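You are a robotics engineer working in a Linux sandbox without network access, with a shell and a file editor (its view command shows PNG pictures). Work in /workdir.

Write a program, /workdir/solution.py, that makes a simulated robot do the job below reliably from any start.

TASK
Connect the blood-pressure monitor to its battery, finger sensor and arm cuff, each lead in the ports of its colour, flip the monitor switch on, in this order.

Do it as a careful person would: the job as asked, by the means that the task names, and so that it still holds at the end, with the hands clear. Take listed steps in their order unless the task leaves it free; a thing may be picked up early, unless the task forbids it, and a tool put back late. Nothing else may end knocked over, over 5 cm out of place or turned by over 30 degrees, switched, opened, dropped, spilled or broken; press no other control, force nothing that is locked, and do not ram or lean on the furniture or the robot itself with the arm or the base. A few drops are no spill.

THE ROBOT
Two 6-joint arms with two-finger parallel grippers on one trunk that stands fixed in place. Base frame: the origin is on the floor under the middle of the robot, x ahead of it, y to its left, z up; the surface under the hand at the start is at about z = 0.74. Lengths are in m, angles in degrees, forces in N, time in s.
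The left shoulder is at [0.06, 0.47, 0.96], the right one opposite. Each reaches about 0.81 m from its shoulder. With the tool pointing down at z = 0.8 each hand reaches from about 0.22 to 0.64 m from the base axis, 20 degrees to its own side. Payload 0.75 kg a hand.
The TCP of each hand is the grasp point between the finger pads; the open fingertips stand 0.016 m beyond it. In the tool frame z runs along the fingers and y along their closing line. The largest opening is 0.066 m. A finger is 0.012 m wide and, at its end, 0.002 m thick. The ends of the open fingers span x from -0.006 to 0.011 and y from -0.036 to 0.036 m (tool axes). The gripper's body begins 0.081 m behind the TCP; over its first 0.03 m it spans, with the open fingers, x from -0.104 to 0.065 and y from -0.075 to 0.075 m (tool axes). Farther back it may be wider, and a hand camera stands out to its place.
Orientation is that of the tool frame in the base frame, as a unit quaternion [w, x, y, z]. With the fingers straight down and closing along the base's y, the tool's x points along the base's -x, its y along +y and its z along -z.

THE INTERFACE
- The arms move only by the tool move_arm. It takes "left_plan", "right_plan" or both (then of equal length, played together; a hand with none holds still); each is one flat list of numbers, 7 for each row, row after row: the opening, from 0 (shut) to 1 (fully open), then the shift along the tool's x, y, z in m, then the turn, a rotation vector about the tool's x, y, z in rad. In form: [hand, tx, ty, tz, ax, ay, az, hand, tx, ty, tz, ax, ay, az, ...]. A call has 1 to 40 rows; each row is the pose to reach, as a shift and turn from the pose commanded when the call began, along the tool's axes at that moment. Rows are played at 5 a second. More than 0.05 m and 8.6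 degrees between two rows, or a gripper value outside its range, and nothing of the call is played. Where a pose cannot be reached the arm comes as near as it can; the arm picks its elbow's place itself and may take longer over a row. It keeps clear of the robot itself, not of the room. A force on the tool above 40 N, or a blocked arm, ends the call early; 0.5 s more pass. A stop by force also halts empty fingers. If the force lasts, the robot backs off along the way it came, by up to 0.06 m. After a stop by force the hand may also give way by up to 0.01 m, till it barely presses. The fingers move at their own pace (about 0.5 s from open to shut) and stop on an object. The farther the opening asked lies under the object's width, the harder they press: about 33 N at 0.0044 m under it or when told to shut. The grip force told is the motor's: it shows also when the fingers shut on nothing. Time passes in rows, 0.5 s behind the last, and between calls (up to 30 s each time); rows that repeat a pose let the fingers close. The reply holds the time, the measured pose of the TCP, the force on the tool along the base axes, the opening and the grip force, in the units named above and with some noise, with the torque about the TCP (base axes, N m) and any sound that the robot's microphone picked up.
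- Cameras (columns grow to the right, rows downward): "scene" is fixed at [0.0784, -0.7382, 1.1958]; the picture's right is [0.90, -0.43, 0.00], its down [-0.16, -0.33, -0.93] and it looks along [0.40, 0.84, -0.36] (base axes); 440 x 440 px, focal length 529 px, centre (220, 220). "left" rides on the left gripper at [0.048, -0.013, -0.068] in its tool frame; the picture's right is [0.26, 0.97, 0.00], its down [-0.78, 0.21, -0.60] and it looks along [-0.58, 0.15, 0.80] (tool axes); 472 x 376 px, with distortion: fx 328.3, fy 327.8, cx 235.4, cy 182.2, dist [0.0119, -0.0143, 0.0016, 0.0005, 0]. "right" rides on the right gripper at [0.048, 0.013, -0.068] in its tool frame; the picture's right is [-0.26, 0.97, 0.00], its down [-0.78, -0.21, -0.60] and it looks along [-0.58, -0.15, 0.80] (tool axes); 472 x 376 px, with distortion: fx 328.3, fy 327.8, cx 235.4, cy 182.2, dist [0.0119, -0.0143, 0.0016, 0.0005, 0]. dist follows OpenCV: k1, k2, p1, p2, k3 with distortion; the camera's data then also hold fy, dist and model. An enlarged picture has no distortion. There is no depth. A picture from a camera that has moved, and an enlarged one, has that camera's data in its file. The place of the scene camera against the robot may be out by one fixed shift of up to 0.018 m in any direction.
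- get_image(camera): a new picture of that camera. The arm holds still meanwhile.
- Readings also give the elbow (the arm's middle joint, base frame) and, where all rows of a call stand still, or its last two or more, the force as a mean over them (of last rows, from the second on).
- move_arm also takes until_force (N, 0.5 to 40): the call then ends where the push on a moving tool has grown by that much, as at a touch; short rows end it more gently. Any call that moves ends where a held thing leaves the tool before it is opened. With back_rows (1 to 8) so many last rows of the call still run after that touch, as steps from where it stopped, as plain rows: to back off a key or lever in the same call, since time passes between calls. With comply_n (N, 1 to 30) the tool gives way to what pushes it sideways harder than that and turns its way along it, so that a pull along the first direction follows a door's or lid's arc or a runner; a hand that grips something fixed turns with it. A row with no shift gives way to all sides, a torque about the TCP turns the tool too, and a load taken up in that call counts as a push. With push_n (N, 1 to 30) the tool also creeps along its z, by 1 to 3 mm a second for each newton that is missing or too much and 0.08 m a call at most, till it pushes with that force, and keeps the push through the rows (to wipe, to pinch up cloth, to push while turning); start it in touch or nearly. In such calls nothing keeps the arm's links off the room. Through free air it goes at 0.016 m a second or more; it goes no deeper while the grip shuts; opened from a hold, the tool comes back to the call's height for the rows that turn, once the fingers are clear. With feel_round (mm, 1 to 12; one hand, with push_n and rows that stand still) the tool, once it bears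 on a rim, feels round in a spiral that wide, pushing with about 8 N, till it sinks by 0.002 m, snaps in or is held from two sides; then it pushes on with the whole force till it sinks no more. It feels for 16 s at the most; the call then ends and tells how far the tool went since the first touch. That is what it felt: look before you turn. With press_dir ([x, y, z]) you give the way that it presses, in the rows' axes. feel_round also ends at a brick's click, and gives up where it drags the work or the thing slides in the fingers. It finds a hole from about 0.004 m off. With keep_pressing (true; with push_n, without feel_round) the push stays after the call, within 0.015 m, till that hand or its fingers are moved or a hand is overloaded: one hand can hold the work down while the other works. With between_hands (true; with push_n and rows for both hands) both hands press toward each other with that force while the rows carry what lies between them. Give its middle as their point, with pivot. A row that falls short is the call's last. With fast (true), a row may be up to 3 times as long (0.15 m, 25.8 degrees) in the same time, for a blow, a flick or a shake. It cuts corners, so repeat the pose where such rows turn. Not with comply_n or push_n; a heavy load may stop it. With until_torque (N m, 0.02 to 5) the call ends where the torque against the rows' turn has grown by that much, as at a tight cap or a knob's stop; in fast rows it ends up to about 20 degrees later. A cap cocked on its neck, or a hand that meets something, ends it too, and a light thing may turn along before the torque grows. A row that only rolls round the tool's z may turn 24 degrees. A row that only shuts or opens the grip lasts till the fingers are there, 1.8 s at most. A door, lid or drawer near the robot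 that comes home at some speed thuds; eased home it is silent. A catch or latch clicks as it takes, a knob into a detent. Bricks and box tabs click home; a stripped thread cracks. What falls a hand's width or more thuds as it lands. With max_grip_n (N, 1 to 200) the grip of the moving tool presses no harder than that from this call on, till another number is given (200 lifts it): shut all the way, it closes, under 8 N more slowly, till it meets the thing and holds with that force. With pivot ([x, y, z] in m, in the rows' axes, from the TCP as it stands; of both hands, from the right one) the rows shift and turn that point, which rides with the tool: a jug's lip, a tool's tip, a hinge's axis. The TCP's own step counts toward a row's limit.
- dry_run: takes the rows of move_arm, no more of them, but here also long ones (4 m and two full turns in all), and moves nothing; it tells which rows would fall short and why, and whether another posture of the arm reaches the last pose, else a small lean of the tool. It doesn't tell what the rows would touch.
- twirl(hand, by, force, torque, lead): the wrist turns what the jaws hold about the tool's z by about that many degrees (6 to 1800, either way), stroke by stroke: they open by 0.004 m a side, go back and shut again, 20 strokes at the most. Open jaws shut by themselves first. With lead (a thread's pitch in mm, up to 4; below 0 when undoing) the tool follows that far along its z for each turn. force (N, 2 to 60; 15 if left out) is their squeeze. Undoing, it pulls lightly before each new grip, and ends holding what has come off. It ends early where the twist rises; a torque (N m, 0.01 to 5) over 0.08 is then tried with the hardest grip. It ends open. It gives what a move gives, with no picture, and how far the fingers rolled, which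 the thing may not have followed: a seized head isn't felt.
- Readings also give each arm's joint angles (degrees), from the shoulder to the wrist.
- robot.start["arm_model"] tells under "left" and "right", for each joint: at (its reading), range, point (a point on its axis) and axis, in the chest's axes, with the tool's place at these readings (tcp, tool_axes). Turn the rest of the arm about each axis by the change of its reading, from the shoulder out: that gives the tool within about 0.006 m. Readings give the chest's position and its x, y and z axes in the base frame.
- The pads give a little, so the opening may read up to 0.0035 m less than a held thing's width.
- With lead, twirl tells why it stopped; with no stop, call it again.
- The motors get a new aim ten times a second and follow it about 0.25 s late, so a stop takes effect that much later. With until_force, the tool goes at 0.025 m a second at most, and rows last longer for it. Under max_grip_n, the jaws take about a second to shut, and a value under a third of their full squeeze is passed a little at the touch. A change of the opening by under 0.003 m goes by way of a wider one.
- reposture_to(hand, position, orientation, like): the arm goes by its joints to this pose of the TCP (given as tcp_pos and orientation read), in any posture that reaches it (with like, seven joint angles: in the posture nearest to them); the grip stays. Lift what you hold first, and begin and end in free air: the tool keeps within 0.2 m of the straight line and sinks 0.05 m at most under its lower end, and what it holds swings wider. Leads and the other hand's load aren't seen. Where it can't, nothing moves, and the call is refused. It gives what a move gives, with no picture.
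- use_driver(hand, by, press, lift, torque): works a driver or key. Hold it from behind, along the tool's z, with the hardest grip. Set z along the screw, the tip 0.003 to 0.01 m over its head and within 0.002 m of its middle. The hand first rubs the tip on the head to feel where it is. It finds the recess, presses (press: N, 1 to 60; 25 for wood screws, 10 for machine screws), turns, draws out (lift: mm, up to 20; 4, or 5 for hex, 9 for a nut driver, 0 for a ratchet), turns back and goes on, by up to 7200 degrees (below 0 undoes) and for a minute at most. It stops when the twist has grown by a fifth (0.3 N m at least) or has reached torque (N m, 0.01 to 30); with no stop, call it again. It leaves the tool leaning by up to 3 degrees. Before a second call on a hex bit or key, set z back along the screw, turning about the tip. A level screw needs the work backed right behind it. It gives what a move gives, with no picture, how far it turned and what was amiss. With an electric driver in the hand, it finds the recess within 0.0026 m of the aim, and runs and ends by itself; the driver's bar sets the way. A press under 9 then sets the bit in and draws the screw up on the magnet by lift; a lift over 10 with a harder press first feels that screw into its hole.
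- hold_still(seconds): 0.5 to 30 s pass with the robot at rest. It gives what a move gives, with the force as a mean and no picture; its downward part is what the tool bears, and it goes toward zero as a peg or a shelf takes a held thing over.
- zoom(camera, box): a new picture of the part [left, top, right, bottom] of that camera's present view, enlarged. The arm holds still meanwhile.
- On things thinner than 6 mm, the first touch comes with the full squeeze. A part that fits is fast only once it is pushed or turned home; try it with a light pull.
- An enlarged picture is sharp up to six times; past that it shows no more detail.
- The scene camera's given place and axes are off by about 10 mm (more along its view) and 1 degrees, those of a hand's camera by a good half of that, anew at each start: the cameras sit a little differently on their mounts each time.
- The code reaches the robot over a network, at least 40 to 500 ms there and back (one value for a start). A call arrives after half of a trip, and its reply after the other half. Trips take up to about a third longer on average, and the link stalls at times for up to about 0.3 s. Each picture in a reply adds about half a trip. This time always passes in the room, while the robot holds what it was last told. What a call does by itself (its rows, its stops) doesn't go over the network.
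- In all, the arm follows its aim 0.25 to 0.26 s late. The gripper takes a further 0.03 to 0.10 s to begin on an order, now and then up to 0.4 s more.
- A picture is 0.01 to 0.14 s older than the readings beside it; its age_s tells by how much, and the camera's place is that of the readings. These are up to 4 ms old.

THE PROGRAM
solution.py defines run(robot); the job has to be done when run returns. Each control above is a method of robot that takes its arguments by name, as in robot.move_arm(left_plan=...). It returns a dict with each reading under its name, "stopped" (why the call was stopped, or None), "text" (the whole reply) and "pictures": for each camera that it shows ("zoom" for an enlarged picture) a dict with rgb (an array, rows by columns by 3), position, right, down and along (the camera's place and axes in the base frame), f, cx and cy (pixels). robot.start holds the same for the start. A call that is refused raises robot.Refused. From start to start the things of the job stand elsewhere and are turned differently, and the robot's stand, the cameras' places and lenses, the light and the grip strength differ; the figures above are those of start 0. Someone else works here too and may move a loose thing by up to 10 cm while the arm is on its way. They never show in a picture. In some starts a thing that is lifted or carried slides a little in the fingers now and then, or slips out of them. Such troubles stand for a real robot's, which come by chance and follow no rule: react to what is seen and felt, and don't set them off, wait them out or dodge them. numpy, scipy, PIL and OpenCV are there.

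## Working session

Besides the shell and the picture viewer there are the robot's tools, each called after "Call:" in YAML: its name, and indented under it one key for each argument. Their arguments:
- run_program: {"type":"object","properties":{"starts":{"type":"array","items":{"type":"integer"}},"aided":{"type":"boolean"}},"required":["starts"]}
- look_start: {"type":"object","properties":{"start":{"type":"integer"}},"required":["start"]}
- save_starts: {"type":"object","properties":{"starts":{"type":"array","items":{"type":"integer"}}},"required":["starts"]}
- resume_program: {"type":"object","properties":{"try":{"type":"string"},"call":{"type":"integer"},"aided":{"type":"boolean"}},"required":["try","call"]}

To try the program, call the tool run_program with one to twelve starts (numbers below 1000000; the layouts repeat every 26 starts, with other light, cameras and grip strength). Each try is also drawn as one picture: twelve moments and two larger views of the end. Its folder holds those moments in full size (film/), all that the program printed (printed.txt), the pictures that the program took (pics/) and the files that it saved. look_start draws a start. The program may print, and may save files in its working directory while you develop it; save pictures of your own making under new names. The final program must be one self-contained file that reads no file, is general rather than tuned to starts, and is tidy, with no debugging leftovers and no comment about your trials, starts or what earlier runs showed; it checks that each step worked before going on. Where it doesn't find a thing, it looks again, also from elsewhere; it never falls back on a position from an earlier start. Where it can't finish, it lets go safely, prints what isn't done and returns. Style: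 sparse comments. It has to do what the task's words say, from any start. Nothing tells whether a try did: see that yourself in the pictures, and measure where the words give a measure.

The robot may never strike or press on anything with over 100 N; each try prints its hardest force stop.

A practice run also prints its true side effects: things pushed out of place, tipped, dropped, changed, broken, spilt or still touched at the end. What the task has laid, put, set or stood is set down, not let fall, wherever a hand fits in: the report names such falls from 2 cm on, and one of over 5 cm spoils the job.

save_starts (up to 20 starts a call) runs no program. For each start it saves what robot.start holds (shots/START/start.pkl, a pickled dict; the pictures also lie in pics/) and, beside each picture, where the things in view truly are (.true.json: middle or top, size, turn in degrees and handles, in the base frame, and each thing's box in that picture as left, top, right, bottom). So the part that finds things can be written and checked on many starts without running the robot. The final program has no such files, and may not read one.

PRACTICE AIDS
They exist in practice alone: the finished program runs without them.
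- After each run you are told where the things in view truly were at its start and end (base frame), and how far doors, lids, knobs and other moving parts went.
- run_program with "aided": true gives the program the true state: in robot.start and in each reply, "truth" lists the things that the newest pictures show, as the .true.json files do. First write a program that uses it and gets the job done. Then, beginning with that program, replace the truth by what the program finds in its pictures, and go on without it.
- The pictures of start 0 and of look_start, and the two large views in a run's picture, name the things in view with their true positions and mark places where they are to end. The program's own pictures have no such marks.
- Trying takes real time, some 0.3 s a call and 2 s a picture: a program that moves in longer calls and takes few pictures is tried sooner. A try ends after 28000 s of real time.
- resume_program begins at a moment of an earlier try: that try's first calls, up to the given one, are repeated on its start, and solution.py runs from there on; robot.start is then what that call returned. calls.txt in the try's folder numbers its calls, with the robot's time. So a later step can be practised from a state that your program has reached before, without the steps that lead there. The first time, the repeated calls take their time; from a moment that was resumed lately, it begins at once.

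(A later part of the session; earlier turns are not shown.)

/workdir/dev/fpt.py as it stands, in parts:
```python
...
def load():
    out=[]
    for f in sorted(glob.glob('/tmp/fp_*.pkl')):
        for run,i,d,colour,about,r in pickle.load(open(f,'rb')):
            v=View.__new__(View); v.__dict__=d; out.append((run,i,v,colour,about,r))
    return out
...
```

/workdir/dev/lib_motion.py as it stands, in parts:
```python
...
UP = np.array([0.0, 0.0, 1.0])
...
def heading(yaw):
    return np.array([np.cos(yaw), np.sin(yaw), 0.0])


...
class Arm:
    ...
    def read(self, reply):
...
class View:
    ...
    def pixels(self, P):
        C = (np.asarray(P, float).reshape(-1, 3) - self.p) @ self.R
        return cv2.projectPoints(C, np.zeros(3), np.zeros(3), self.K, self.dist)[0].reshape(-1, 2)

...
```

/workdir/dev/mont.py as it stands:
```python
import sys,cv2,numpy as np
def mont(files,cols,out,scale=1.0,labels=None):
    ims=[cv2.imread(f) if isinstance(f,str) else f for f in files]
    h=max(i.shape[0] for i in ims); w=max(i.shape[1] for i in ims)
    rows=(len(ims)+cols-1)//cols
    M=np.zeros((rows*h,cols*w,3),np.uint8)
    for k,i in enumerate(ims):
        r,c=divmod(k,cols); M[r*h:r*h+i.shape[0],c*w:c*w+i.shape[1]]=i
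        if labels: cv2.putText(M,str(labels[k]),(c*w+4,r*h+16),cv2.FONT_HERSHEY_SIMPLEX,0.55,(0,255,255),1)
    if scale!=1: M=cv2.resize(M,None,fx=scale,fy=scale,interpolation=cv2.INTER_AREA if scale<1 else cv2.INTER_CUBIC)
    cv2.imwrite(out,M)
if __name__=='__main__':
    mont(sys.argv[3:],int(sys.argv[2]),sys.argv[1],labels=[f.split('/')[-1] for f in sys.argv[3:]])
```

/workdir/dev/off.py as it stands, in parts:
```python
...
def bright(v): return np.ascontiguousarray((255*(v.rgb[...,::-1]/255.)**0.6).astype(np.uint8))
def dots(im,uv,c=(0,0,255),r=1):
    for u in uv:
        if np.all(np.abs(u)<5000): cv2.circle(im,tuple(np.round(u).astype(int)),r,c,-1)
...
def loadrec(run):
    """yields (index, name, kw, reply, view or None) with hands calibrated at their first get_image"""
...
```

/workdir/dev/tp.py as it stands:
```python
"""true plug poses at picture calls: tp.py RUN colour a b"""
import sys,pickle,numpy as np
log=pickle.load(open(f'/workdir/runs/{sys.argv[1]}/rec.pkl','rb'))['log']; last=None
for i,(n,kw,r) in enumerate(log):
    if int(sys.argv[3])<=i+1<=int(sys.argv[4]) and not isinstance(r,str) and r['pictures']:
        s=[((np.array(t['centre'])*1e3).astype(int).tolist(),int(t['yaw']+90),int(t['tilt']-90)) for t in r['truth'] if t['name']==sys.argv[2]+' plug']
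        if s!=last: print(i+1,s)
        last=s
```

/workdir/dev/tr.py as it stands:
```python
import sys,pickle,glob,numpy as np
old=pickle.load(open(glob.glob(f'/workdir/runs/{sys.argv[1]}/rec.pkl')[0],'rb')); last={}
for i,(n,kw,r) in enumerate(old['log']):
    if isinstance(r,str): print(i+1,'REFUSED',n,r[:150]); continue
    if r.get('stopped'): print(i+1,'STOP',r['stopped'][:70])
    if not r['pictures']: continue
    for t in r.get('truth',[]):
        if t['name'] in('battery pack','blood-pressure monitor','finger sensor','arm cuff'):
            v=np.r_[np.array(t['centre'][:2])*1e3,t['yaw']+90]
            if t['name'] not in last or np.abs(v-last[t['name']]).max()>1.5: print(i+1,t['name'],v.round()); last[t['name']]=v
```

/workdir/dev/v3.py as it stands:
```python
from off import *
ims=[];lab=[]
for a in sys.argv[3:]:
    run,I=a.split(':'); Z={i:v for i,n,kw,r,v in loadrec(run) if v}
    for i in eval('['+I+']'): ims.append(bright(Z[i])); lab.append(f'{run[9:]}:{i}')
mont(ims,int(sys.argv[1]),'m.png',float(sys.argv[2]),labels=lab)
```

Call:
run_program:
  starts: [177,179,121,136,166,135,126,115,173,134,107,144]
  aided: true

```text
start 177: the program ran to its end; ended at 651 s after 602 calls; force stops 0; side effects: none; picture: runs/045_start177/film.png
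truly, at the start (base frame, m): orange lead middle [0.29, 0.112, 0.745]; orange plug middle [0.414, 0.099, 0.748], turned -113.0 degrees; orange plug middle [0.427, 0.029, 0.747], turned -110.0 degrees; black lead middle [0.301, 0.193, 0.743]; black plug middle [0.432, 0.21, 0.747], turned -96.0 degrees; black plug middle [0.426, 0.15, 0.747], turned -96.0 degrees; blue lead middle [0.266, -0.21, 0.743]; blue plug middle [0.361, -0.114, 0.746], turned -58.0 degrees; blue plug middle [0.393, -0.165, 0.746], turned -58.0 degrees; monitor switch middle [0.562, -0.013, 0.915], turned to -10.0 degrees (shut -10.0, open 10.0); arm cuff middle [0.583, -0.289, 0.854], turned -89.0 degrees; blood-pressure monitor middle [0.588, 0.072, 0.843], turned -87.0 degrees; finger sensor middle [0.57, -0.116, 0.798], turned -92.0 degrees; battery pack middle [0.6, 0.28, 0.808], turned -90.0 degrees; float dome middle [0.425, 0.46, 0.757], turned 90.0 degrees
truly, at the end (base frame, m): orange lead middle [0.405, -0.11, 0.765]; orange plug middle [0.519, 0.069, 0.785], turned -87.0 degrees; orange plug middle [0.513, -0.29, 0.785], turned -89.0 degrees; black lead middle [0.385, 0.207, 0.759]; black plug middle [0.519, 0.28, 0.785], turned -89.0 degrees; black plug middle [0.505, 0.144, 0.785], turned -88.0 degrees; blue lead middle [0.374, -0.059, 0.76]; blue plug middle [0.515, -0.006, 0.785], turned -87.0 degrees; blue plug middle [0.492, -0.113, 0.785], turned -92.0 degrees; monitor switch middle [0.562, -0.014, 0.915], turned to 10.0 degrees (shut -10.0, open 10.0); arm cuff middle [0.583, -0.289, 0.854], turned -89.0 degrees; finger sensor middle [0.57, -0.116, 0.798], turned -92.0 degrees; battery pack middle [0.6, 0.28, 0.808], turned -90.0 degrees; blood-pressure monitor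 middle [0.588, 0.072, 0.843], turned -87.0 degrees
truly, parts that move: monitor switch turns from -10 (shut) to 10 (open) degrees: -10 at the start, -10 to 10 on the way, 10 at the end
493 MISS orange
498 MISS orange
504 FAILED orange plug slid in the fingers
601 taken ALL

start 179: the program ran to its end; ended at 688 s after 565 calls; force stops 0; side effects: none; picture: runs/045_start179/film.png
truly, at the start (base frame, m): orange lead middle [0.307, -0.055, 0.743]; orange plug middle [0.449, -0.046, 0.747], turned -99.0 degrees; orange plug middle [0.44, -0.105, 0.747], turned -99.0 degrees; black lead middle [0.269, 0.185, 0.743]; black plug middle [0.399, 0.205, 0.747], turned -94.0 degrees; black plug middle [0.395, 0.145, 0.747], turned -94.0 degrees; blue lead middle [0.277, -0.247, 0.743]; blue plug middle [0.379, -0.159, 0.746], turned -62.0 degrees; blue plug middle [0.407, -0.212, 0.746], turned -62.0 degrees; monitor switch middle [0.544, -0.011, 0.915], turned to -10.0 degrees (shut -10.0, open 10.0); blood-pressure monitor middle [0.576, 0.073, 0.843], turned -92.0 degrees; arm cuff middle [0.583, -0.277, 0.854], turned -89.0 degrees; finger sensor middle [0.589, -0.117, 0.798], turned -95.0 degrees
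truly, at the end (base frame, m): orange lead middle [0.4, -0.101, 0.763]; orange plug middle [0.507, 0.075, 0.785], turned -92.0 degrees; orange plug middle [0.513, -0.279, 0.785], turned -88.0 degrees; black lead middle [0.375, 0.209, 0.759]; black plug middle [0.508, 0.281, 0.784], turned -85.0 degrees; black plug middle [0.499, 0.15, 0.785], turned -92.0 degrees; blue lead middle [0.374, -0.059, 0.761]; blue plug middle [0.496, 0.0, 0.785], turned -92.0 degrees; blue plug middle [0.513, -0.11, 0.785], turned -95.0 degrees; monitor switch middle [0.544, -0.012, 0.915], turned to 10.0 degrees (shut -10.0, open 10.0); arm cuff middle [0.583, -0.277, 0.854], turned -89.0 degrees; float dome middle [0.425, 0.46, 0.757], turned 90.0 degrees; battery pack middle [0.588, 0.287, 0.808], turned -86.0 degrees; control knob middle [0.335, 0.515, 0.749], turned 90.0 degrees; blood-pressure monitor middle [0.576, 0.073, 0.843], turned -92.0 degrees; finger sensor middle [0.589, -0.117, 0.798], turned -95.0 degrees
truly, parts that move: monitor switch turns from -10 (shut) to 10 (open) degrees: -10 at the start, -10 to 10 on the way, 10 at the end
365 MISS orange
370 MISS orange
377 FAILED orange plug slid in the fingers
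474 FAILED orange plug slid in the fingers
564 taken ALL

start 121: the program ran to its end; ended at 543 s after 503 calls; force stops 0; side effects: none; picture: runs/045_start121/film.png
truly, at the start (base frame, m): orange lead middle [0.321, 0.015, 0.743]; orange plug middle [0.462, 0.035, 0.747], turned -94.0 degrees; orange plug middle [0.458, -0.025, 0.747], turned -94.0 degrees; black lead middle [0.262, 0.184, 0.743]; black plug middle [0.388, 0.225, 0.747], turned -85.0 degrees; black plug middle [0.393, 0.166, 0.747], turned -85.0 degrees; blue lead middle [0.32, -0.244, 0.743]; blue plug middle [0.44, -0.183, 0.746], turned -76.0 degrees; blue plug middle [0.454, -0.241, 0.746], turned -76.0 degrees; monitor switch middle [0.552, -0.016, 0.915], turned to -10.0 degrees (shut -10.0, open 10.0); arm cuff middle [0.581, -0.287, 0.854], turned -103.0 degrees; finger sensor middle [0.586, -0.126, 0.798], turned -93.0 degrees; blood-pressure monitor middle [0.588, 0.065, 0.843], turned -94.0 degrees
truly, at the end (base frame, m): orange lead middle [0.401, -0.088, 0.762]; orange plug middle [0.519, 0.071, 0.785], turned -94.0 degrees; orange plug middle [0.513, -0.271, 0.785], turned -104.0 degrees; black lead middle [0.369, 0.215, 0.76]; black plug middle [0.479, 0.284, 0.785], turned -91.0 degrees; black plug middle [0.514, 0.146, 0.785], turned -94.0 degrees; blue lead middle [0.377, -0.061, 0.761]; blue plug middle [0.506, -0.003, 0.785], turned -94.0 degrees; blue plug middle [0.508, -0.122, 0.785], turned -93.0 degrees; monitor switch middle [0.552, -0.018, 0.915], turned to 10.0 degrees (shut -10.0, open 10.0); arm cuff middle [0.581, -0.287, 0.854], turned -103.0 degrees; battery pack middle [0.558, 0.282, 0.808], turned -92.0 degrees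; finger sensor middle [0.586, -0.126, 0.798], turned -93.0 degrees; blood-pressure monitor middle [0.588, 0.065, 0.843], turned -94.0 degrees
truly, parts that move: monitor switch turns from -10 (shut) to 10 (open) degrees: -10 at the start, -10 to 10 on the way, 10 at the end
502 taken ALL

start 136: the program ran to its end; ended at 681 s after 591 calls; force stops 0; side effects: none; picture: runs/045_start136/film.png
truly, at the start (base frame, m): orange lead middle [0.279, 0.009, 0.744]; orange plug middle [0.419, 0.04, 0.747], turned -86.0 degrees; orange plug middle [0.418, -0.019, 0.747], turned -92.0 degrees; black lead middle [0.287, 0.118, 0.744]; black plug middle [0.398, 0.188, 0.747], turned -67.0 degrees; black plug middle [0.421, 0.132, 0.747], turned -71.0 degrees; blue lead middle [0.317, -0.25, 0.743]; blue plug middle [0.412, -0.155, 0.746], turned -58.0 degrees; blue plug middle [0.444, -0.206, 0.746], turned -58.0 degrees; monitor switch middle [0.56, -0.005, 0.915], turned to -10.0 degrees (shut -10.0, open 10.0); blood-pressure monitor middle [0.585, 0.081, 0.843], turned -87.0 degrees; finger sensor middle [0.577, -0.112, 0.798], turned -93.0 degrees; battery pack middle [0.592, 0.292, 0.808], turned -80.0 degrees; arm cuff middle [0.593, -0.275, 0.854], turned -94.0 degrees
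truly, at the end (base frame, m): orange lead middle [0.413, -0.078, 0.764]; orange plug middle [0.516, 0.077, 0.785], turned -87.0 degrees; orange plug middle [0.524, -0.269, 0.785], turned -95.0 degrees; black lead middle [0.403, 0.155, 0.76]; black plug middle [0.514, 0.278, 0.785], turned -79.0 degrees; black plug middle [0.502, 0.151, 0.785], turned -86.0 degrees; blue lead middle [0.377, -0.054, 0.759]; blue plug middle [0.512, 0.001, 0.785], turned -87.0 degrees; blue plug middle [0.5, -0.108, 0.785], turned -93.0 degrees; monitor switch middle [0.56, -0.006, 0.915], turned to 10.0 degrees (shut -10.0, open 10.0); float dome middle [0.425, 0.46, 0.757], turned 90.0 degrees; arm cuff middle [0.593, -0.275, 0.854], turned -94.0 degrees; battery pack middle [0.592, 0.292, 0.808], turned -80.0 degrees; control knob middle [0.335, 0.515, 0.749], turned 90.0 degrees; finger sensor middle [0.577, -0.112, 0.798], turned -93.0 degrees; blood-pressure monitor middle [0.585, 0.081, 0.843], turned -87.0 degrees
truly, parts that move: monitor switch turns from -10 (shut) to 10 (open) degrees: -10 at the start, -10 to 10 on the way, 10 at the end
 42 FAILED black plug not gripped cleanly
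253 MISS blue
262 FAILED blue plug slid in the fingers
498 FAILED orange plug not clear in the fingers
590 taken ALL

start 166: the program ran to its end; ended at 599 s after 521 calls; force stops 0; side effects: none; picture: runs/045_start166/film.png
truly, at the start (base frame, m): orange lead middle [0.318, 0.038, 0.743]; orange plug middle [0.46, 0.025, 0.747], turned -107.0 degrees; orange plug middle [0.442, -0.032, 0.747], turned -107.0 degrees; black lead middle [0.289, 0.187, 0.743]; black plug middle [0.402, 0.256, 0.747], turned -72.0 degrees; black plug middle [0.42, 0.199, 0.747], turned -72.0 degrees; blue lead middle [0.29, -0.233, 0.743]; blue plug middle [0.425, -0.231, 0.746], turned -102.0 degrees; blue plug middle [0.413, -0.289, 0.746], turned -102.0 degrees; monitor switch middle [0.562, -0.022, 0.915], turned to -10.0 degrees (shut -10.0, open 10.0); arm cuff middle [0.576, -0.279, 0.854], turned -102.0 degrees; blood-pressure monitor middle [0.59, 0.063, 0.843], turned -89.0 degrees; finger sensor middle [0.577, -0.119, 0.798], turned -88.0 degrees
truly, at the end (base frame, m): orange lead middle [0.394, -0.092, 0.76]; orange plug middle [0.52, 0.062, 0.785], turned -89.0 degrees; orange plug middle [0.508, -0.265, 0.785], turned -102.0 degrees; black lead middle [0.372, 0.206, 0.759]; black plug middle [0.491, 0.269, 0.784], turned -94.0 degrees; black plug middle [0.509, 0.137, 0.784], turned -89.0 degrees; blue lead middle [0.377, -0.071, 0.761]; blue plug middle [0.514, -0.013, 0.785], turned -89.0 degrees; blue plug middle [0.5, -0.122, 0.785], turned -88.0 degrees; monitor switch middle [0.562, -0.023, 0.915], turned to 10.0 degrees (shut -10.0, open 10.0); arm cuff middle [0.576, -0.279, 0.854], turned -102.0 degrees; battery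 pack middle [0.572, 0.262, 0.808], turned -96.0 degrees; finger sensor middle [0.577, -0.119, 0.798], turned -88.0 degrees; blood-pressure monitor middle [0.59, 0.063, 0.843], turned -89.0 degrees
truly, parts that move: monitor switch turns from -10 (shut) to 10 (open) degrees: -10 at the start, -10 to 10 on the way, 10 at the end
490   SLID 13.0 0.46 0.0
520 taken ALL

start 135: the program ran to its end; ended at 710 s after 477 calls; force stops 0; side effects: none; picture: runs/045_start135/film.png
truly, at the start (base frame, m): orange lead middle [0.318, 0.064, 0.744]; orange plug middle [0.454, 0.022, 0.747], turned -119.0 degrees; orange plug middle [0.425, -0.031, 0.747], turned -119.0 degrees; black lead middle [0.296, 0.157, 0.744]; black plug middle [0.417, 0.211, 0.747], turned -78.0 degrees; black plug middle [0.429, 0.154, 0.747], turned -81.0 degrees; blue lead middle [0.298, -0.148, 0.743]; blue plug middle [0.431, -0.169, 0.746], turned -112.0 degrees; blue plug middle [0.408, -0.225, 0.746], turned -112.0 degrees; monitor switch middle [0.57, -0.014, 0.915], turned to -10.0 degrees (shut -10.0, open 10.0); arm cuff middle [0.584, -0.28, 0.854], turned -88.0 degrees; finger sensor middle [0.554, -0.131, 0.798], turned -95.0 degrees; blood-pressure monitor middle [0.6, 0.07, 0.843], turned -90.0 degrees; battery pack middle [0.577, 0.277, 0.808], turned -86.0 degrees
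truly, at the end (base frame, m): orange lead middle [0.417, -0.088, 0.772]; orange plug middle [0.531, 0.07, 0.785], turned -90.0 degrees; orange plug middle [0.514, -0.282, 0.785], turned -89.0 degrees; black lead middle [0.407, 0.147, 0.762]; black plug middle [0.521, 0.145, 0.785], turned -89.0 degrees; blue lead middle [0.371, -0.052, 0.762]; blue plug middle [0.523, -0.005, 0.785], turned -90.0 degrees; blue plug middle [0.477, -0.124, 0.785], turned -95.0 degrees; monitor switch middle [0.57, -0.016, 0.915], turned to 10.0 degrees (shut -10.0, open 10.0); arm cuff middle [0.584, -0.28, 0.854], turned -88.0 degrees; float dome middle [0.425, 0.46, 0.757], turned 90.0 degrees; battery pack middle [0.577, 0.277, 0.808], turned -86.0 degrees; finger sensor middle [0.554, -0.131, 0.798], turned -95.0 degrees; control knob middle [0.335, 0.515, 0.749], turned 90.0 degrees; blood-pressure monitor middle [0.6, 0.07, 0.843], turned -90.0 degrees; water float middle [0.425, 0.53, 0.752], turned -90.0 degrees
truly, parts that move: monitor switch turns from -10 (shut) to 10 (open) degrees: -10 at the start, -10 to 10 on the way, 10 at the end
476 taken ALL

start 126: the program ran to its end; ended at 511 s after 482 calls; force stops 0; side effects: none; picture: runs/045_start126/film.png
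truly, at the start (base frame, m): orange lead middle [0.266, -0.023, 0.744]; orange plug middle [0.391, 0.023, 0.747], turned -87.0 degrees; orange plug middle [0.414, -0.037, 0.747], turned -82.0 degrees; black lead middle [0.269, 0.114, 0.745]; black plug middle [0.383, 0.18, 0.747], turned -72.0 degrees; black plug middle [0.401, 0.121, 0.747], turned -73.0 degrees; blue lead middle [0.294, -0.235, 0.743]; blue plug middle [0.411, -0.169, 0.746], turned -74.0 degrees; blue plug middle [0.428, -0.227, 0.746], turned -74.0 degrees; monitor switch middle [0.57, -0.014, 0.915], turned to -10.0 degrees (shut -10.0, open 10.0); finger sensor middle [0.528, -0.108, 0.798], turned -91.0 degrees; blood-pressure monitor middle [0.6, 0.07, 0.843], turned -90.0 degrees; battery pack middle [0.573, 0.264, 0.808], turned -87.0 degrees; arm cuff middle [0.597, -0.281, 0.854], turned -90.0 degrees; float dome middle [0.425, 0.46, 0.757], turned 90.0 degrees
truly, at the end (base frame, m): orange lead middle [0.42, -0.09, 0.774]; orange plug middle [0.531, 0.07, 0.785], turned -90.0 degrees; orange plug middle [0.528, -0.281, 0.785], turned -90.0 degrees; black lead middle [0.405, 0.139, 0.765]; black plug middle [0.494, 0.26, 0.785], turned -87.0 degrees; black plug middle [0.52, 0.145, 0.784], turned -88.0 degrees; blue lead middle [0.36, -0.04, 0.76]; blue plug middle [0.523, -0.005, 0.785], turned -90.0 degrees; monitor switch middle [0.57, -0.015, 0.915], turned to 10.0 degrees (shut -10.0, open 10.0); finger sensor middle [0.529, -0.108, 0.798], turned -90.0 degrees; battery pack middle [0.573, 0.264, 0.808], turned -87.0 degrees; arm cuff middle [0.597, -0.281, 0.854], turned -90.0 degrees; blood-pressure monitor middle [0.6, 0.07, 0.843], turned -90.0 degrees
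truly, parts that move: monitor switch turns from -10 (shut) to 10 (open) degrees: -10 at the start, -10 to 10 on the way, 10 at the end
375   SLID 17.0 0.86 1.0
481 taken ALL

start 115: the program ran to its end; ended at 599 s after 520 calls; force stops 0; side effects: none; picture: runs/045_start115/film.png
truly, at the start (base frame, m): orange lead middle [0.295, -0.027, 0.743]; orange plug middle [0.417, 0.047, 0.747], turned -71.0 degrees; orange plug middle [0.436, -0.01, 0.747], turned -71.0 degrees; black lead middle [0.335, 0.158, 0.743]; black plug middle [0.467, 0.167, 0.747], turned -99.0 degrees; black plug middle [0.457, 0.108, 0.747], turned -99.0 degrees; blue lead middle [0.302, -0.208, 0.743]; blue plug middle [0.437, -0.2, 0.746], turned -99.0 degrees; blue plug middle [0.427, -0.259, 0.746], turned -99.0 degrees; monitor switch middle [0.563, -0.007, 0.915], turned to -10.0 degrees (shut -10.0, open 10.0); arm cuff middle [0.586, -0.271, 0.854], turned -94.0 degrees; blood-pressure monitor middle [0.593, 0.078, 0.843], turned -90.0 degrees; finger sensor middle [0.567, -0.112, 0.798], turned -84.0 degrees; battery pack middle [0.563, 0.284, 0.808], turned -99.0 degrees
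truly, at the end (base frame, m): orange lead middle [0.405, -0.089, 0.763]; orange plug middle [0.524, 0.078, 0.785], turned -90.0 degrees; orange plug middle [0.516, -0.266, 0.785], turned -94.0 degrees; black lead middle [0.382, 0.208, 0.755]; black plug middle [0.484, 0.296, 0.785], turned -98.0 degrees; black plug middle [0.513, 0.153, 0.785], turned -91.0 degrees; blue lead middle [0.373, -0.061, 0.76]; blue plug middle [0.515, 0.003, 0.785], turned -90.0 degrees; blue plug middle [0.49, -0.12, 0.785], turned -84.0 degrees; monitor switch middle [0.563, -0.008, 0.915], turned to 10.0 degrees (shut -10.0, open 10.0); battery pack middle [0.563, 0.284, 0.808], turned -99.0 degrees; arm cuff middle [0.586, -0.271, 0.854], turned -94.0 degrees; float dome middle [0.425, 0.46, 0.757], turned 90.0 degrees; finger sensor middle [0.567, -0.112, 0.798], turned -84.0 degrees; blood-pressure monitor middle [0.593, 0.078, 0.843], turned -90.0 degrees; water float middle [0.425, 0.53, 0.752], turned -90.0 degrees
truly, parts that move: monitor switch turns from -10 (shut) to 10 (open) degrees: -10 at the start, -10 to 10 on the way, 10 at the end
113 FAILED black plug slid in the fingers
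139 MISS black
519 taken ALL

start 173: the program ran to its end; ended at 603 s after 546 calls; force stops 0; side effects: none; picture: runs/045_start173/film.png
truly, at the start (base frame, m): orange lead middle [0.321, 0.015, 0.743]; orange plug middle [0.462, 0.035, 0.747], turned -94.0 degrees; orange plug middle [0.458, -0.025, 0.747], turned -94.0 degrees; black lead middle [0.262, 0.184, 0.743]; black plug middle [0.388, 0.225, 0.747], turned -85.0 degrees; black plug middle [0.393, 0.166, 0.747], turned -85.0 degrees; blue lead middle [0.32, -0.244, 0.743]; blue plug middle [0.44, -0.183, 0.746], turned -76.0 degrees; blue plug middle [0.454, -0.241, 0.746], turned -76.0 degrees; monitor switch middle [0.552, -0.016, 0.915], turned to -10.0 degrees (shut -10.0, open 10.0); blood-pressure monitor middle [0.588, 0.065, 0.843], turned -94.0 degrees; battery pack middle [0.558, 0.282, 0.808], turned -92.0 degrees; finger sensor middle [0.586, -0.126, 0.798], turned -93.0 degrees; arm cuff middle [0.581, -0.287, 0.854], turned -103.0 degrees
truly, at the end (base frame, m): orange lead middle [0.401, -0.089, 0.762]; orange plug middle [0.519, 0.071, 0.785], turned -94.0 degrees; orange plug middle [0.513, -0.271, 0.785], turned -103.0 degrees; black lead middle [0.369, 0.215, 0.759]; black plug middle [0.478, 0.284, 0.785], turned -90.0 degrees; black plug middle [0.515, 0.146, 0.785], turned -94.0 degrees; blue lead middle [0.377, -0.063, 0.76]; blue plug middle [0.504, -0.003, 0.785], turned -94.0 degrees; blue plug middle [0.509, -0.123, 0.785], turned -93.0 degrees; monitor switch middle [0.552, -0.018, 0.915], turned to 10.0 degrees (shut -10.0, open 10.0); arm cuff middle [0.581, -0.287, 0.854], turned -103.0 degrees; battery pack middle [0.558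, 0.282, 0.808], turned -92.0 degrees; float dome middle [0.425, 0.46, 0.757], turned 90.0 degrees; control knob middle [0.335, 0.515, 0.749], turned 90.0 degrees; finger sensor middle [0.586, -0.126, 0.798], turned -93.0 degrees; blood-pressure monitor middle [0.588, 0.065, 0.843], turned -94.0 degrees
truly, parts that move: monitor switch turns from -10 (shut) to 10 (open) degrees: -10 at the start, -10 to 10 on the way, 10 at the end
239 MISS blue
248 FAILED blue plug slid in the fingers
545 taken ALL

start 134: the program ran to its end; ended at 570 s after 485 calls; force stops 0; side effects: none; picture: runs/045_start134/film.png
truly, at the start (base frame, m): orange lead middle [0.275, 0.111, 0.744]; orange plug middle [0.416, 0.09, 0.747], turned -110.0 degrees; orange plug middle [0.395, 0.034, 0.747], turned -111.0 degrees; black lead middle [0.285, 0.198, 0.744]; black plug middle [0.404, 0.257, 0.747], turned -77.0 degrees; black plug middle [0.417, 0.2, 0.747], turned -78.0 degrees; blue lead middle [0.268, -0.131, 0.743]; blue plug middle [0.399, -0.162, 0.746], turned -116.0 degrees; blue plug middle [0.373, -0.216, 0.746], turned -116.0 degrees; monitor switch middle [0.545, -0.016, 0.915], turned to -10.0 degrees (shut -10.0, open 10.0); blood-pressure monitor middle [0.577, 0.068, 0.843], turned -91.0 degrees; battery pack middle [0.572, 0.292, 0.808], turned -77.0 degrees; finger sensor middle [0.594, -0.114, 0.798], turned -89.0 degrees; arm cuff middle [0.59, -0.278, 0.854], turned -92.0 degrees
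truly, at the end (base frame, m): orange lead middle [0.408, -0.084, 0.765]; orange plug middle [0.507, 0.07, 0.785], turned -91.0 degrees; orange plug middle [0.521, -0.275, 0.785], turned -92.0 degrees; black lead middle [0.391, 0.149, 0.762]; black plug middle [0.495, 0.273, 0.784], turned -75.0 degrees; black plug middle [0.499, 0.144, 0.784], turned -89.0 degrees; blue lead middle [0.381, -0.072, 0.76]; blue plug middle [0.498, -0.005, 0.785], turned -91.0 degrees; blue plug middle [0.523, -0.117, 0.785], turned -89.0 degrees; monitor switch middle [0.546, -0.017, 0.915], turned to 10.0 degrees (shut -10.0, open 10.0); arm cuff middle [0.59, -0.278, 0.854], turned -92.0 degrees; float dome middle [0.425, 0.46, 0.757], turned 90.0 degrees; battery pack middle [0.572, 0.292, 0.808], turned -77.0 degrees; control knob middle [0.335, 0.515, 0.749], turned 90.0 degrees; blood-pressure monitor middle [0.577, 0.068, 0.843], turned -91.0 degrees; finger sensor middle [0.6, -0.115, 0.798], turned -89.0 degrees
truly, parts that move: monitor switch turns from -10 (shut) to 10 (open) degrees: -10 at the start, -10 to 10 on the way, 10 at the end
380   SLID 15.5 0.87 1.8
484 taken ALL

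start 107: the program ran to its end; ended at 906 s after 598 calls; force stops 0; side effects: none; picture: runs/045_start107/film.png
truly, at the start (base frame, m): orange lead middle [0.323, -0.069, 0.744]; orange plug middle [0.462, -0.033, 0.747], turned -88.0 degrees; orange plug middle [0.462, -0.093, 0.747], turned -85.0 degrees; black lead middle [0.338, 0.148, 0.743]; black plug middle [0.468, 0.17, 0.747], turned -94.0 degrees; black plug middle [0.464, 0.11, 0.747], turned -94.0 degrees; blue lead middle [0.326, -0.195, 0.744]; blue plug middle [0.449, -0.248, 0.746], turned -126.0 degrees; blue plug middle [0.414, -0.297, 0.746], turned -125.0 degrees; monitor switch middle [0.551, -0.02, 0.915], turned to -10.0 degrees (shut -10.0, open 10.0); blood-pressure monitor middle [0.585, 0.063, 0.843], turned -93.0 degrees; arm cuff middle [0.587, -0.279, 0.854], turned -94.0 degrees; battery pack middle [0.6, 0.28, 0.808], turned -90.0 degrees; finger sensor middle [0.6, -0.125, 0.798], turned -90.0 degrees
truly, at the end (base frame, m): orange lead middle [0.403, -0.1, 0.759]; orange plug middle [0.516, 0.066, 0.785], turned -93.0 degrees; orange plug middle [0.519, -0.274, 0.785], turned -95.0 degrees; black lead middle [0.387, 0.21, 0.759]; black plug middle [0.52, 0.28, 0.785], turned -89.0 degrees; black plug middle [0.51, 0.142, 0.784], turned -93.0 degrees; blue lead middle [0.386, -0.082, 0.759]; blue plug middle [0.505, -0.008, 0.785], turned -93.0 degrees; blue plug middle [0.523, -0.125, 0.785], turned -90.0 degrees; monitor switch middle [0.552, -0.021, 0.915], turned to 10.0 degrees (shut -10.0, open 10.0); arm cuff middle [0.588, -0.279, 0.854], turned -94.0 degrees; float dome middle [0.425, 0.46, 0.757], turned 90.0 degrees; battery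 pack middle [0.6, 0.28, 0.808], turned -90.0 degrees; blood-pressure monitor middle [0.586, 0.063, 0.843], turned -93.0 degrees; finger sensor middle [0.6, -0.125, 0.798], turned -90.0 degrees
truly, parts that move: monitor switch turns from -10 (shut) to 10 (open) degrees: -10 at the start, -10 to 10 on the way, 10 at the end
458 DETOUR False
458 FAILED orange pose out of reach
467 DETOUR True
470 FAILED orange plug not clear
485 DETOUR False
485 FAILED orange pose out of reach
505 DETOUR True
597 taken ALL

start 144: the program ran to its end; ended at 666 s after 586 calls; force stops 0; side effects: none; picture: runs/045_start144/film.png
truly, at the start (base frame, m): orange lead middle [0.314, -0.052, 0.743]; orange plug middle [0.413, 0.05, 0.747], turned -56.0 degrees; orange plug middle [0.446, 0.001, 0.747], turned -56.0 degrees; black lead middle [0.344, 0.137, 0.743]; black plug middle [0.449, 0.217, 0.747], turned -65.0 degrees; black plug middle [0.474, 0.163, 0.747], turned -65.0 degrees; blue lead middle [0.291, -0.291, 0.743]; blue plug middle [0.413, -0.235, 0.746], turned -78.0 degrees; blue plug middle [0.426, -0.293, 0.746], turned -78.0 degrees; monitor switch middle [0.564, -0.003, 0.915], turned to -10.0 degrees (shut -10.0, open 10.0); arm cuff middle [0.567, -0.27, 0.854], turned -97.0 degrees; finger sensor middle [0.59, -0.101, 0.798], turned -92.0 degrees; blood-pressure monitor middle [0.589, 0.083, 0.843], turned -87.0 degrees; battery pack middle [0.582, 0.292, 0.808], turned -80.0 degrees; float dome middle [0.425, 0.46, 0.757], turned 90.0 degrees
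truly, at the end (base frame, m): orange lead middle [0.394, -0.084, 0.758]; orange plug middle [0.521, 0.079, 0.785], turned -87.0 degrees; orange plug middle [0.497, -0.262, 0.785], turned -96.0 degrees; black lead middle [0.378, 0.196, 0.76]; black plug middle [0.504, 0.278, 0.785], turned -78.0 degrees; black plug middle [0.506, 0.153, 0.785], turned -87.0 degrees; blue lead middle [0.401, -0.129, 0.77]; blue plug middle [0.515, 0.003, 0.785], turned -86.0 degrees; blue plug middle [0.511, -0.135, 0.785], turned -73.0 degrees; monitor switch middle [0.564, -0.004, 0.915], turned to 10.0 degrees (shut -10.0, open 10.0); arm cuff middle [0.567, -0.27, 0.854], turned -97.0 degrees; float dome middle [0.425, 0.46, 0.757], turned 90.0 degrees; battery pack middle [0.582, 0.292, 0.808], turned -80.0 degrees; blood-pressure monitor middle [0.59, 0.083, 0.843], turned -87.0 degrees; finger sensor middle [0.586, -0.113, 0.798], turned -73.0 degrees
truly, parts that move: monitor switch turns from -10 (shut) to 10 (open) degrees: -10 at the start, -10 to 10 on the way, 10 at the end
427 CROSSED [3.  9.6 0. ]
485 MISS orange
491 FAILED orange plug not clear in the fingers
585 taken ALL
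```

```bash
cd /workdir/dev; cat > ck.py <<'E'
"""last true place of every plug that was seen at port height"""
import sys,pickle,glob,numpy as np,os
for d in sorted(glob.glob('/workdir/runs/'+sys.argv[1])):
    log=pickle.load(open(d+'/rec.pkl','rb'))['log']; L={}
    for i,(n,kw,r) in enumerate(log[-40:]):
        if not isinstance(r,str) and r['pictures']:
            for t in r.get('truth',[]):
                if t['name'].endswith('plug'):
                    c=t['centre']; L[t['name'][:3],c[1]>{'bla':.21,'blu':-.06,'ora':-.1}[t['name'][:3]]]=round(c[2]*1e3)
    print(os.path.basename(d),len(L),sorted(L.values()))
E
python3 ck.py "045*"; python3 tr.py 045_start144; f(){ echo "--- $1"; awk -v a=$2 -v b=$3 '$1>=a && $1<=b' ../runs/$1/notes.txt | grep -v "  feed\|  push\|track" | cut -c1-150; }; f 045_start144 415 545; python3 tp.py 045_start144 orange 415 545 | cut -c1-100
```

```text
045_start107 6 [784, 785, 785, 785, 785, 785]
045_start115 6 [785, 785, 785, 785, 785, 785]
045_start121 6 [785, 785, 785, 785, 785, 785]
045_start126 6 [784, 785, 785, 785, 785, 785]
045_start134 6 [784, 784, 785, 785, 785, 785]
045_start135 6 [785, 785, 785, 785, 785, 785]
045_start136 6 [785, 785, 785, 785, 785, 785]
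045_start144 6 [785, 785, 785, 785, 785, 785]
045_start166 6 [784, 784, 785, 785, 785, 785]
045_start173 6 [785, 785, 785, 785, 785, 785]
045_start177 6 [785, 785, 785, 785, 785, 785]
045_start179 6 [784, 785, 785, 785, 785, 785]
3 arm cuff [ 567. -270.   -7.]
3 battery pack [582. 292.  10.]
3 blood-pressure monitor [589.  83.   3.]
3 finger sensor [ 590. -101.   -2.]
485 finger sensor [ 588. -109.   11.]
495 finger sensor [ 586. -113.   17.]
--- 045_start144
421 == orange
427 loose orange -0.05 ([427, -109, 747], -14)
427 cover 0.14
427 CROSSED [3.  9.6 0. ]
431 plugs ([431, -86, 758], -12)
432 plug [-8.3 25.2 79.3] [-44.1   5.   36.2] 42 [ -4.4 -14.    3.6]
435 plug [16.5 -6.2 26.9] [-43.2  -0.2  37.7] 68 [-5.  -8.8  5.1]
438 plug [6.3 2.1 9.3] [-40.8  -1.1  40.3] 64 [ -7.7 -14.6   6. ]
441 plug [ 4.4  0.2 10.7] [-40.9  -1.3  40.1] 64 [ 6.   6.2 -2. ]
441 lying [ 4.4  0.  10.7] 44.5 0
442 move right [420.  -80.9 747. ] -3 [-21.8  23.6  10.7]
449 == orange
453 loose orange -0.11 ([414, -84, 747], -28)
453 cover 0.0
458 port [ 499.5 -231.7  794.8] [57.2  2.4  3.4] 1.0
460 plugs ([432, -77, 762], -27)
462 plugs ([424, -79, 761], -33)
463 plug [ 2.9 -4.2 65.6] [-46.2  -0.5  33.9] 37 [ -7.3 -17.    5.3]
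466 plug [17.8  1.2 19.5] [-43.8  -1.2  36.9] 59 [ -8.7 -16.    6.8]
470 plug [5.5 1.5 9.7] [-41.2   0.4  39.8] 64 [-10.1 -20.4   8.1]
473 plug [ 2.9  0.9 12.2] [-41.2   0.4  39.8] 65 [ -8.4 -19.4   6.7]
475 plug [ 4.3  0.3 10.8] [-41.3   0.6  39.7] 65 [ -9.  -18.6   6.2]
475 lying [ 4.3  0.  10.8] 43.8 0
480 held [  4.1   0.1 -10.4] 43.4 47 0.0 13.6
482 held [  4.    0.1 -10.4] 43.4 49 0.0 13.6
485 held [  4.1   0.1 -10.3] 43.1 39 0.29 13.5
485 MISS orange
491 FAILED orange plug not clear in the fingers
491 == orange
495 loose orange -0.08
497 loose orange -0.03
499 loose orange -0.13 ([450, -254, 747], -54)
499 cover 0.0
504 port [ 502.  -230.6  797.3] [57.1  2.3  3.6] 1.0
506 plugs ([437, -237, 762], -58)
507 plug [ 0.7  3.5 62.7] [-43.    0.8  37.9] 40 [ -9.6 -13.7   4.2]
510 plug [10.5  1.5 30.8] [-43.8   0.4  36.9] 41 [ -9.  -13.    5.6]
514 plug [7.6 1.2 6.5] [-40.1   0.9  41. ] 51 [ 4.9  7.8 -9.9]
516 plug [ 4.6  1.9 10. ] [-40.    0.4  41. ] 56 [-0.9 -1.1 -1.9]
516 lying [ 4.6  0.  10. ] 45.7 0
519 held [  3.6   0.1 -10.4] 46.0 57 0.0 13.8
522 held [  3.4   0.1 -10.2] 45.7 57 0.0 13.8
524 held [  3.4   0.1 -10.2] 45.8 53 0.0 13.8
524 aim -32.0 [-0.   0.7  0.2] over -2
526 held [  3.7   0.1 -10.3] 45.7 52 0.0 13.8
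526 aim -19.6 [-0.1  1.2  1.1] over -2
531 held [  3.7   0.1 -10.3] 45.7 52 0.0 13.8
536 held [  3.7   0.1 -10.3] 45.7 51 0.0 13.8
541 held [  3.4   0.1 -10.2] 45.6 56 0.0 13.8
427 [([521, 79, 785], 3, 0), ([418, -110, 748], -18, 0)]
438 [([521, 79, 785], 3, 0), ([418, -112, 748], -20, 0)]
453 [([521, 79, 785], 3, 0), ([413, -92, 748], -36, 0)]
480 [([521, 79, 785], 3, 0), ([415, -88, 837], -14, -5)]
482 [([521, 79, 785], 3, 0), ([416, -157, 839], -15, -5)]
485 [([521, 79, 785], 3, 0), ([420, -253, 792], -2, -1)]
495 [([521, 79, 785], 3, 0), ([425, -253, 747], -62, 0)]
514 [([521, 79, 785], 3, 0), ([425, -253, 748], -62, 0)]
519 [([521, 79, 785], 3, 0), ([422, -256, 780], -63, -1)]
522 [([521, 79, 785], 3, 0), ([425, -268, 790], -4, -2)]
524 [([521, 79, 785], 3, 0), ([438, -257, 786], -4, -1)]
526 [([521, 79, 785], 3, 0), ([450, -257, 786], -5, -1)]
531 [([521, 79, 785], 3, 0), ([460, -259, 784], -6, 0)]
536 [([521, 79, 785], 3, 0), ([465, -260, 786], -6, 0)]
541 [([521, 79, 785], 3, 0), ([469, -258, 786], -6, 0)]
```

```bash
cd /workdir/dev; python3 v3.py 4 0.7 045_start144:427,453,460,466,470,475,480,482,485,495,499,506; python3 - <<'E'
import pickle,numpy as np
np.set_printoptions(precision=1,suppress=True)
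log=pickle.load(open('/workdir/runs/045_start144/rec.pkl','rb'))['log']
for i in range(474,496):
    n,kw,r=log[i]
    if n=='move_arm': print(i+1,np.array(r['right_tcp_pos'])*1e3,r['right_wrist_force'],round(r['right_finger_gap']*1e3,1))
E
```

```text
476 [402.1 -67.5 770.4] [-8.1, -16.8, 6.1] 13.6
477 [399.5 -71.5 772. ] [9.0, 17.8, -11.2] 13.6
478 [402.1 -70.8 779.8] [6.2, 15.7, -10.1] 13.6
479 [400.  -69.  858.3] [-0.7, -1.9, -10.1] 13.6
481 [ 401.7 -135.6  860.5] [7.6, 14.7, -6.4] 13.6
483 [ 399.8 -224.2  845. ] [11.6, 20.6, -10.3] 13.5
484 [ 401.7 -229.1  807.3] [7.2, 14.4, 3.7] 13.5
486 [ 396.7 -225.   813.9] [11.3, 14.8, -11.4] 13.5
487 [ 399.9 -228.7  782. ] [-1.9, 6.3, 6.9] 13.5
488 [ 398.7 -229.3  773.3] [8.2, 19.3, 4.5] 13.5
489 [ 398.2 -227.1  774.2] [1.9, 5.6, -6.9] 13.5
490 [ 399.2 -224.9  776. ] [4.9, 9.3, -5.3] 26.7
491 [ 373.7 -219.   829.4] [13.0, 19.6, -11.9] 26.9
492 [ 284.4 -273.   854. ] [6.4, 7.7, -10.6] 28.4
494 [286.5 -44.1 967.4] [-8.8, -18.2, -5.4] 65.9
496 [287.1   6.  965.9] [-10.5, -23.2, -6.1] 65.9
```

View /workdir/dev/m.png

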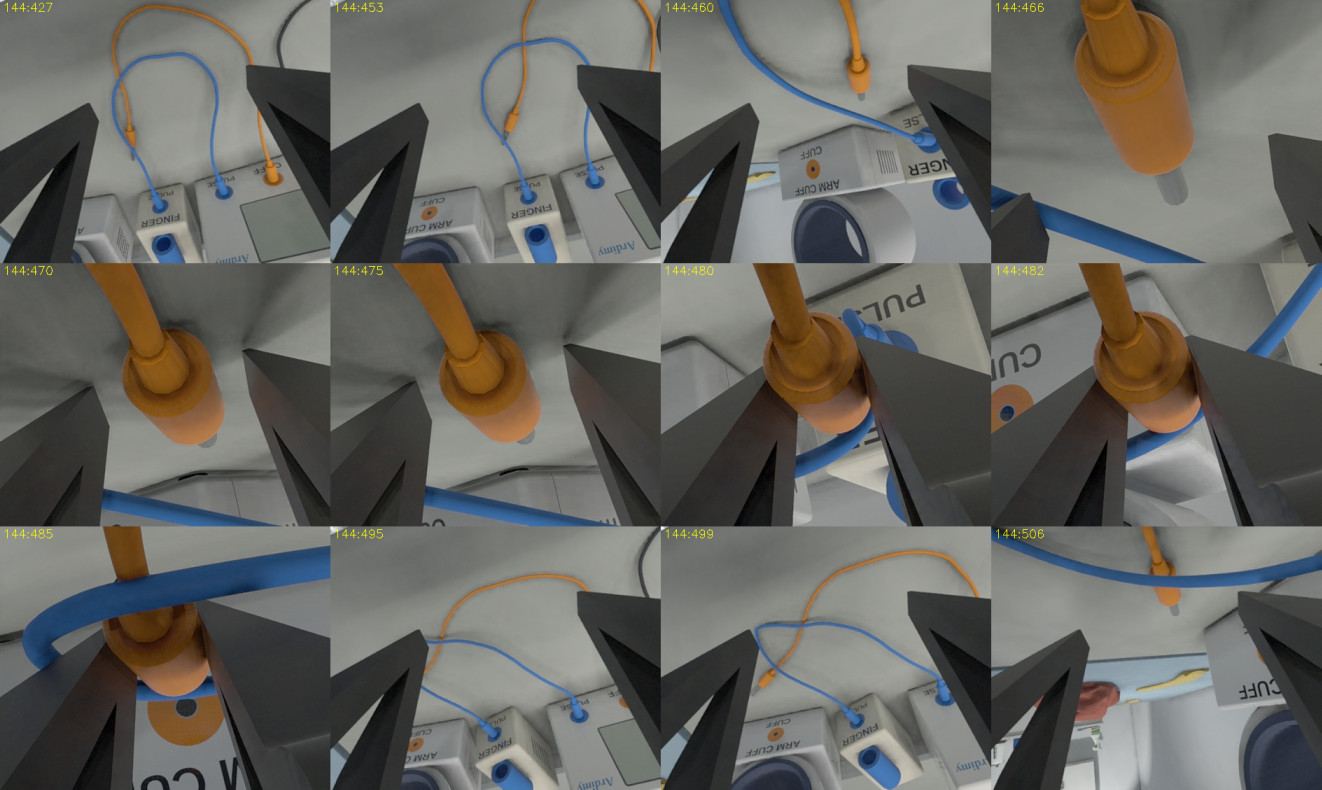

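```bash
cd /workdir/dev; cat > w3.py <<'E'
from off import *
import os,re
ims=[];lab=[]
for d in sorted(glob.glob('/workdir/runs/'+sys.argv[1])):
    run=os.path.basename(d); notes=open(d+'/notes.txt').read().split('\n')
    L=[l for l in notes if re.match(r'\s*\d+ loose orange',l) and l.count('[')==1]
    k=[i for i,l in enumerate(notes) if '== orange' in l][0]; L=[l for l in L if notes.index(l)>k]
    n=int(L[0].split()[0]); c=np.array(eval(re.search(r'\[.*\]',L[0]).group()))/1e3
    rec=loadrec(run); v=[x[4] for x in rec if x[0]==n][0]; r=[x[3] for x in rec if x[0]==n][0]
    T={}
    for x in rec:
        if n-8<x[0]<=n+8 and x[3]['pictures']:
            for t in x[3]['truth']:
                if t['name']=='blue plug': T[t['centre'][1]>-.06]=np.array(t['centre'])
                if t['name']=='orange plug' and t['centre'][2]<.76: o=np.array(t['centre'])
    off=c-o; off[2]=0; mid=(T[0][1]+T[1][1])/2; im=bright(v)
    for y,col in((o[1],(0,0,255)),(max(o[1],mid),(0,200,0))):
        p=np.array([min(o[0],T[0][0]+.0225-.085+.0045),y,.76])+off
        seg=p+np.outer(np.linspace(-.013,.043,12),heading(-.15))
        dots(im,v.pixels(seg),col,2); dots(im,v.pixels(seg[-3:]+.018*UP),col,2)
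    u=v.pixels(c)[0].astype(int); im=np.pad(im,((150,150),(150,150),(0,0)))[u[1]+50:u[1]+270,u[0]+40:u[0]+260]
    ims.append(np.ascontiguousarray(im)); lab.append(run[9:])
mont(ims,6,'m.png',1,labels=lab)
E
python3 w3.py "04[45]*"
```

```text
(no output)
```

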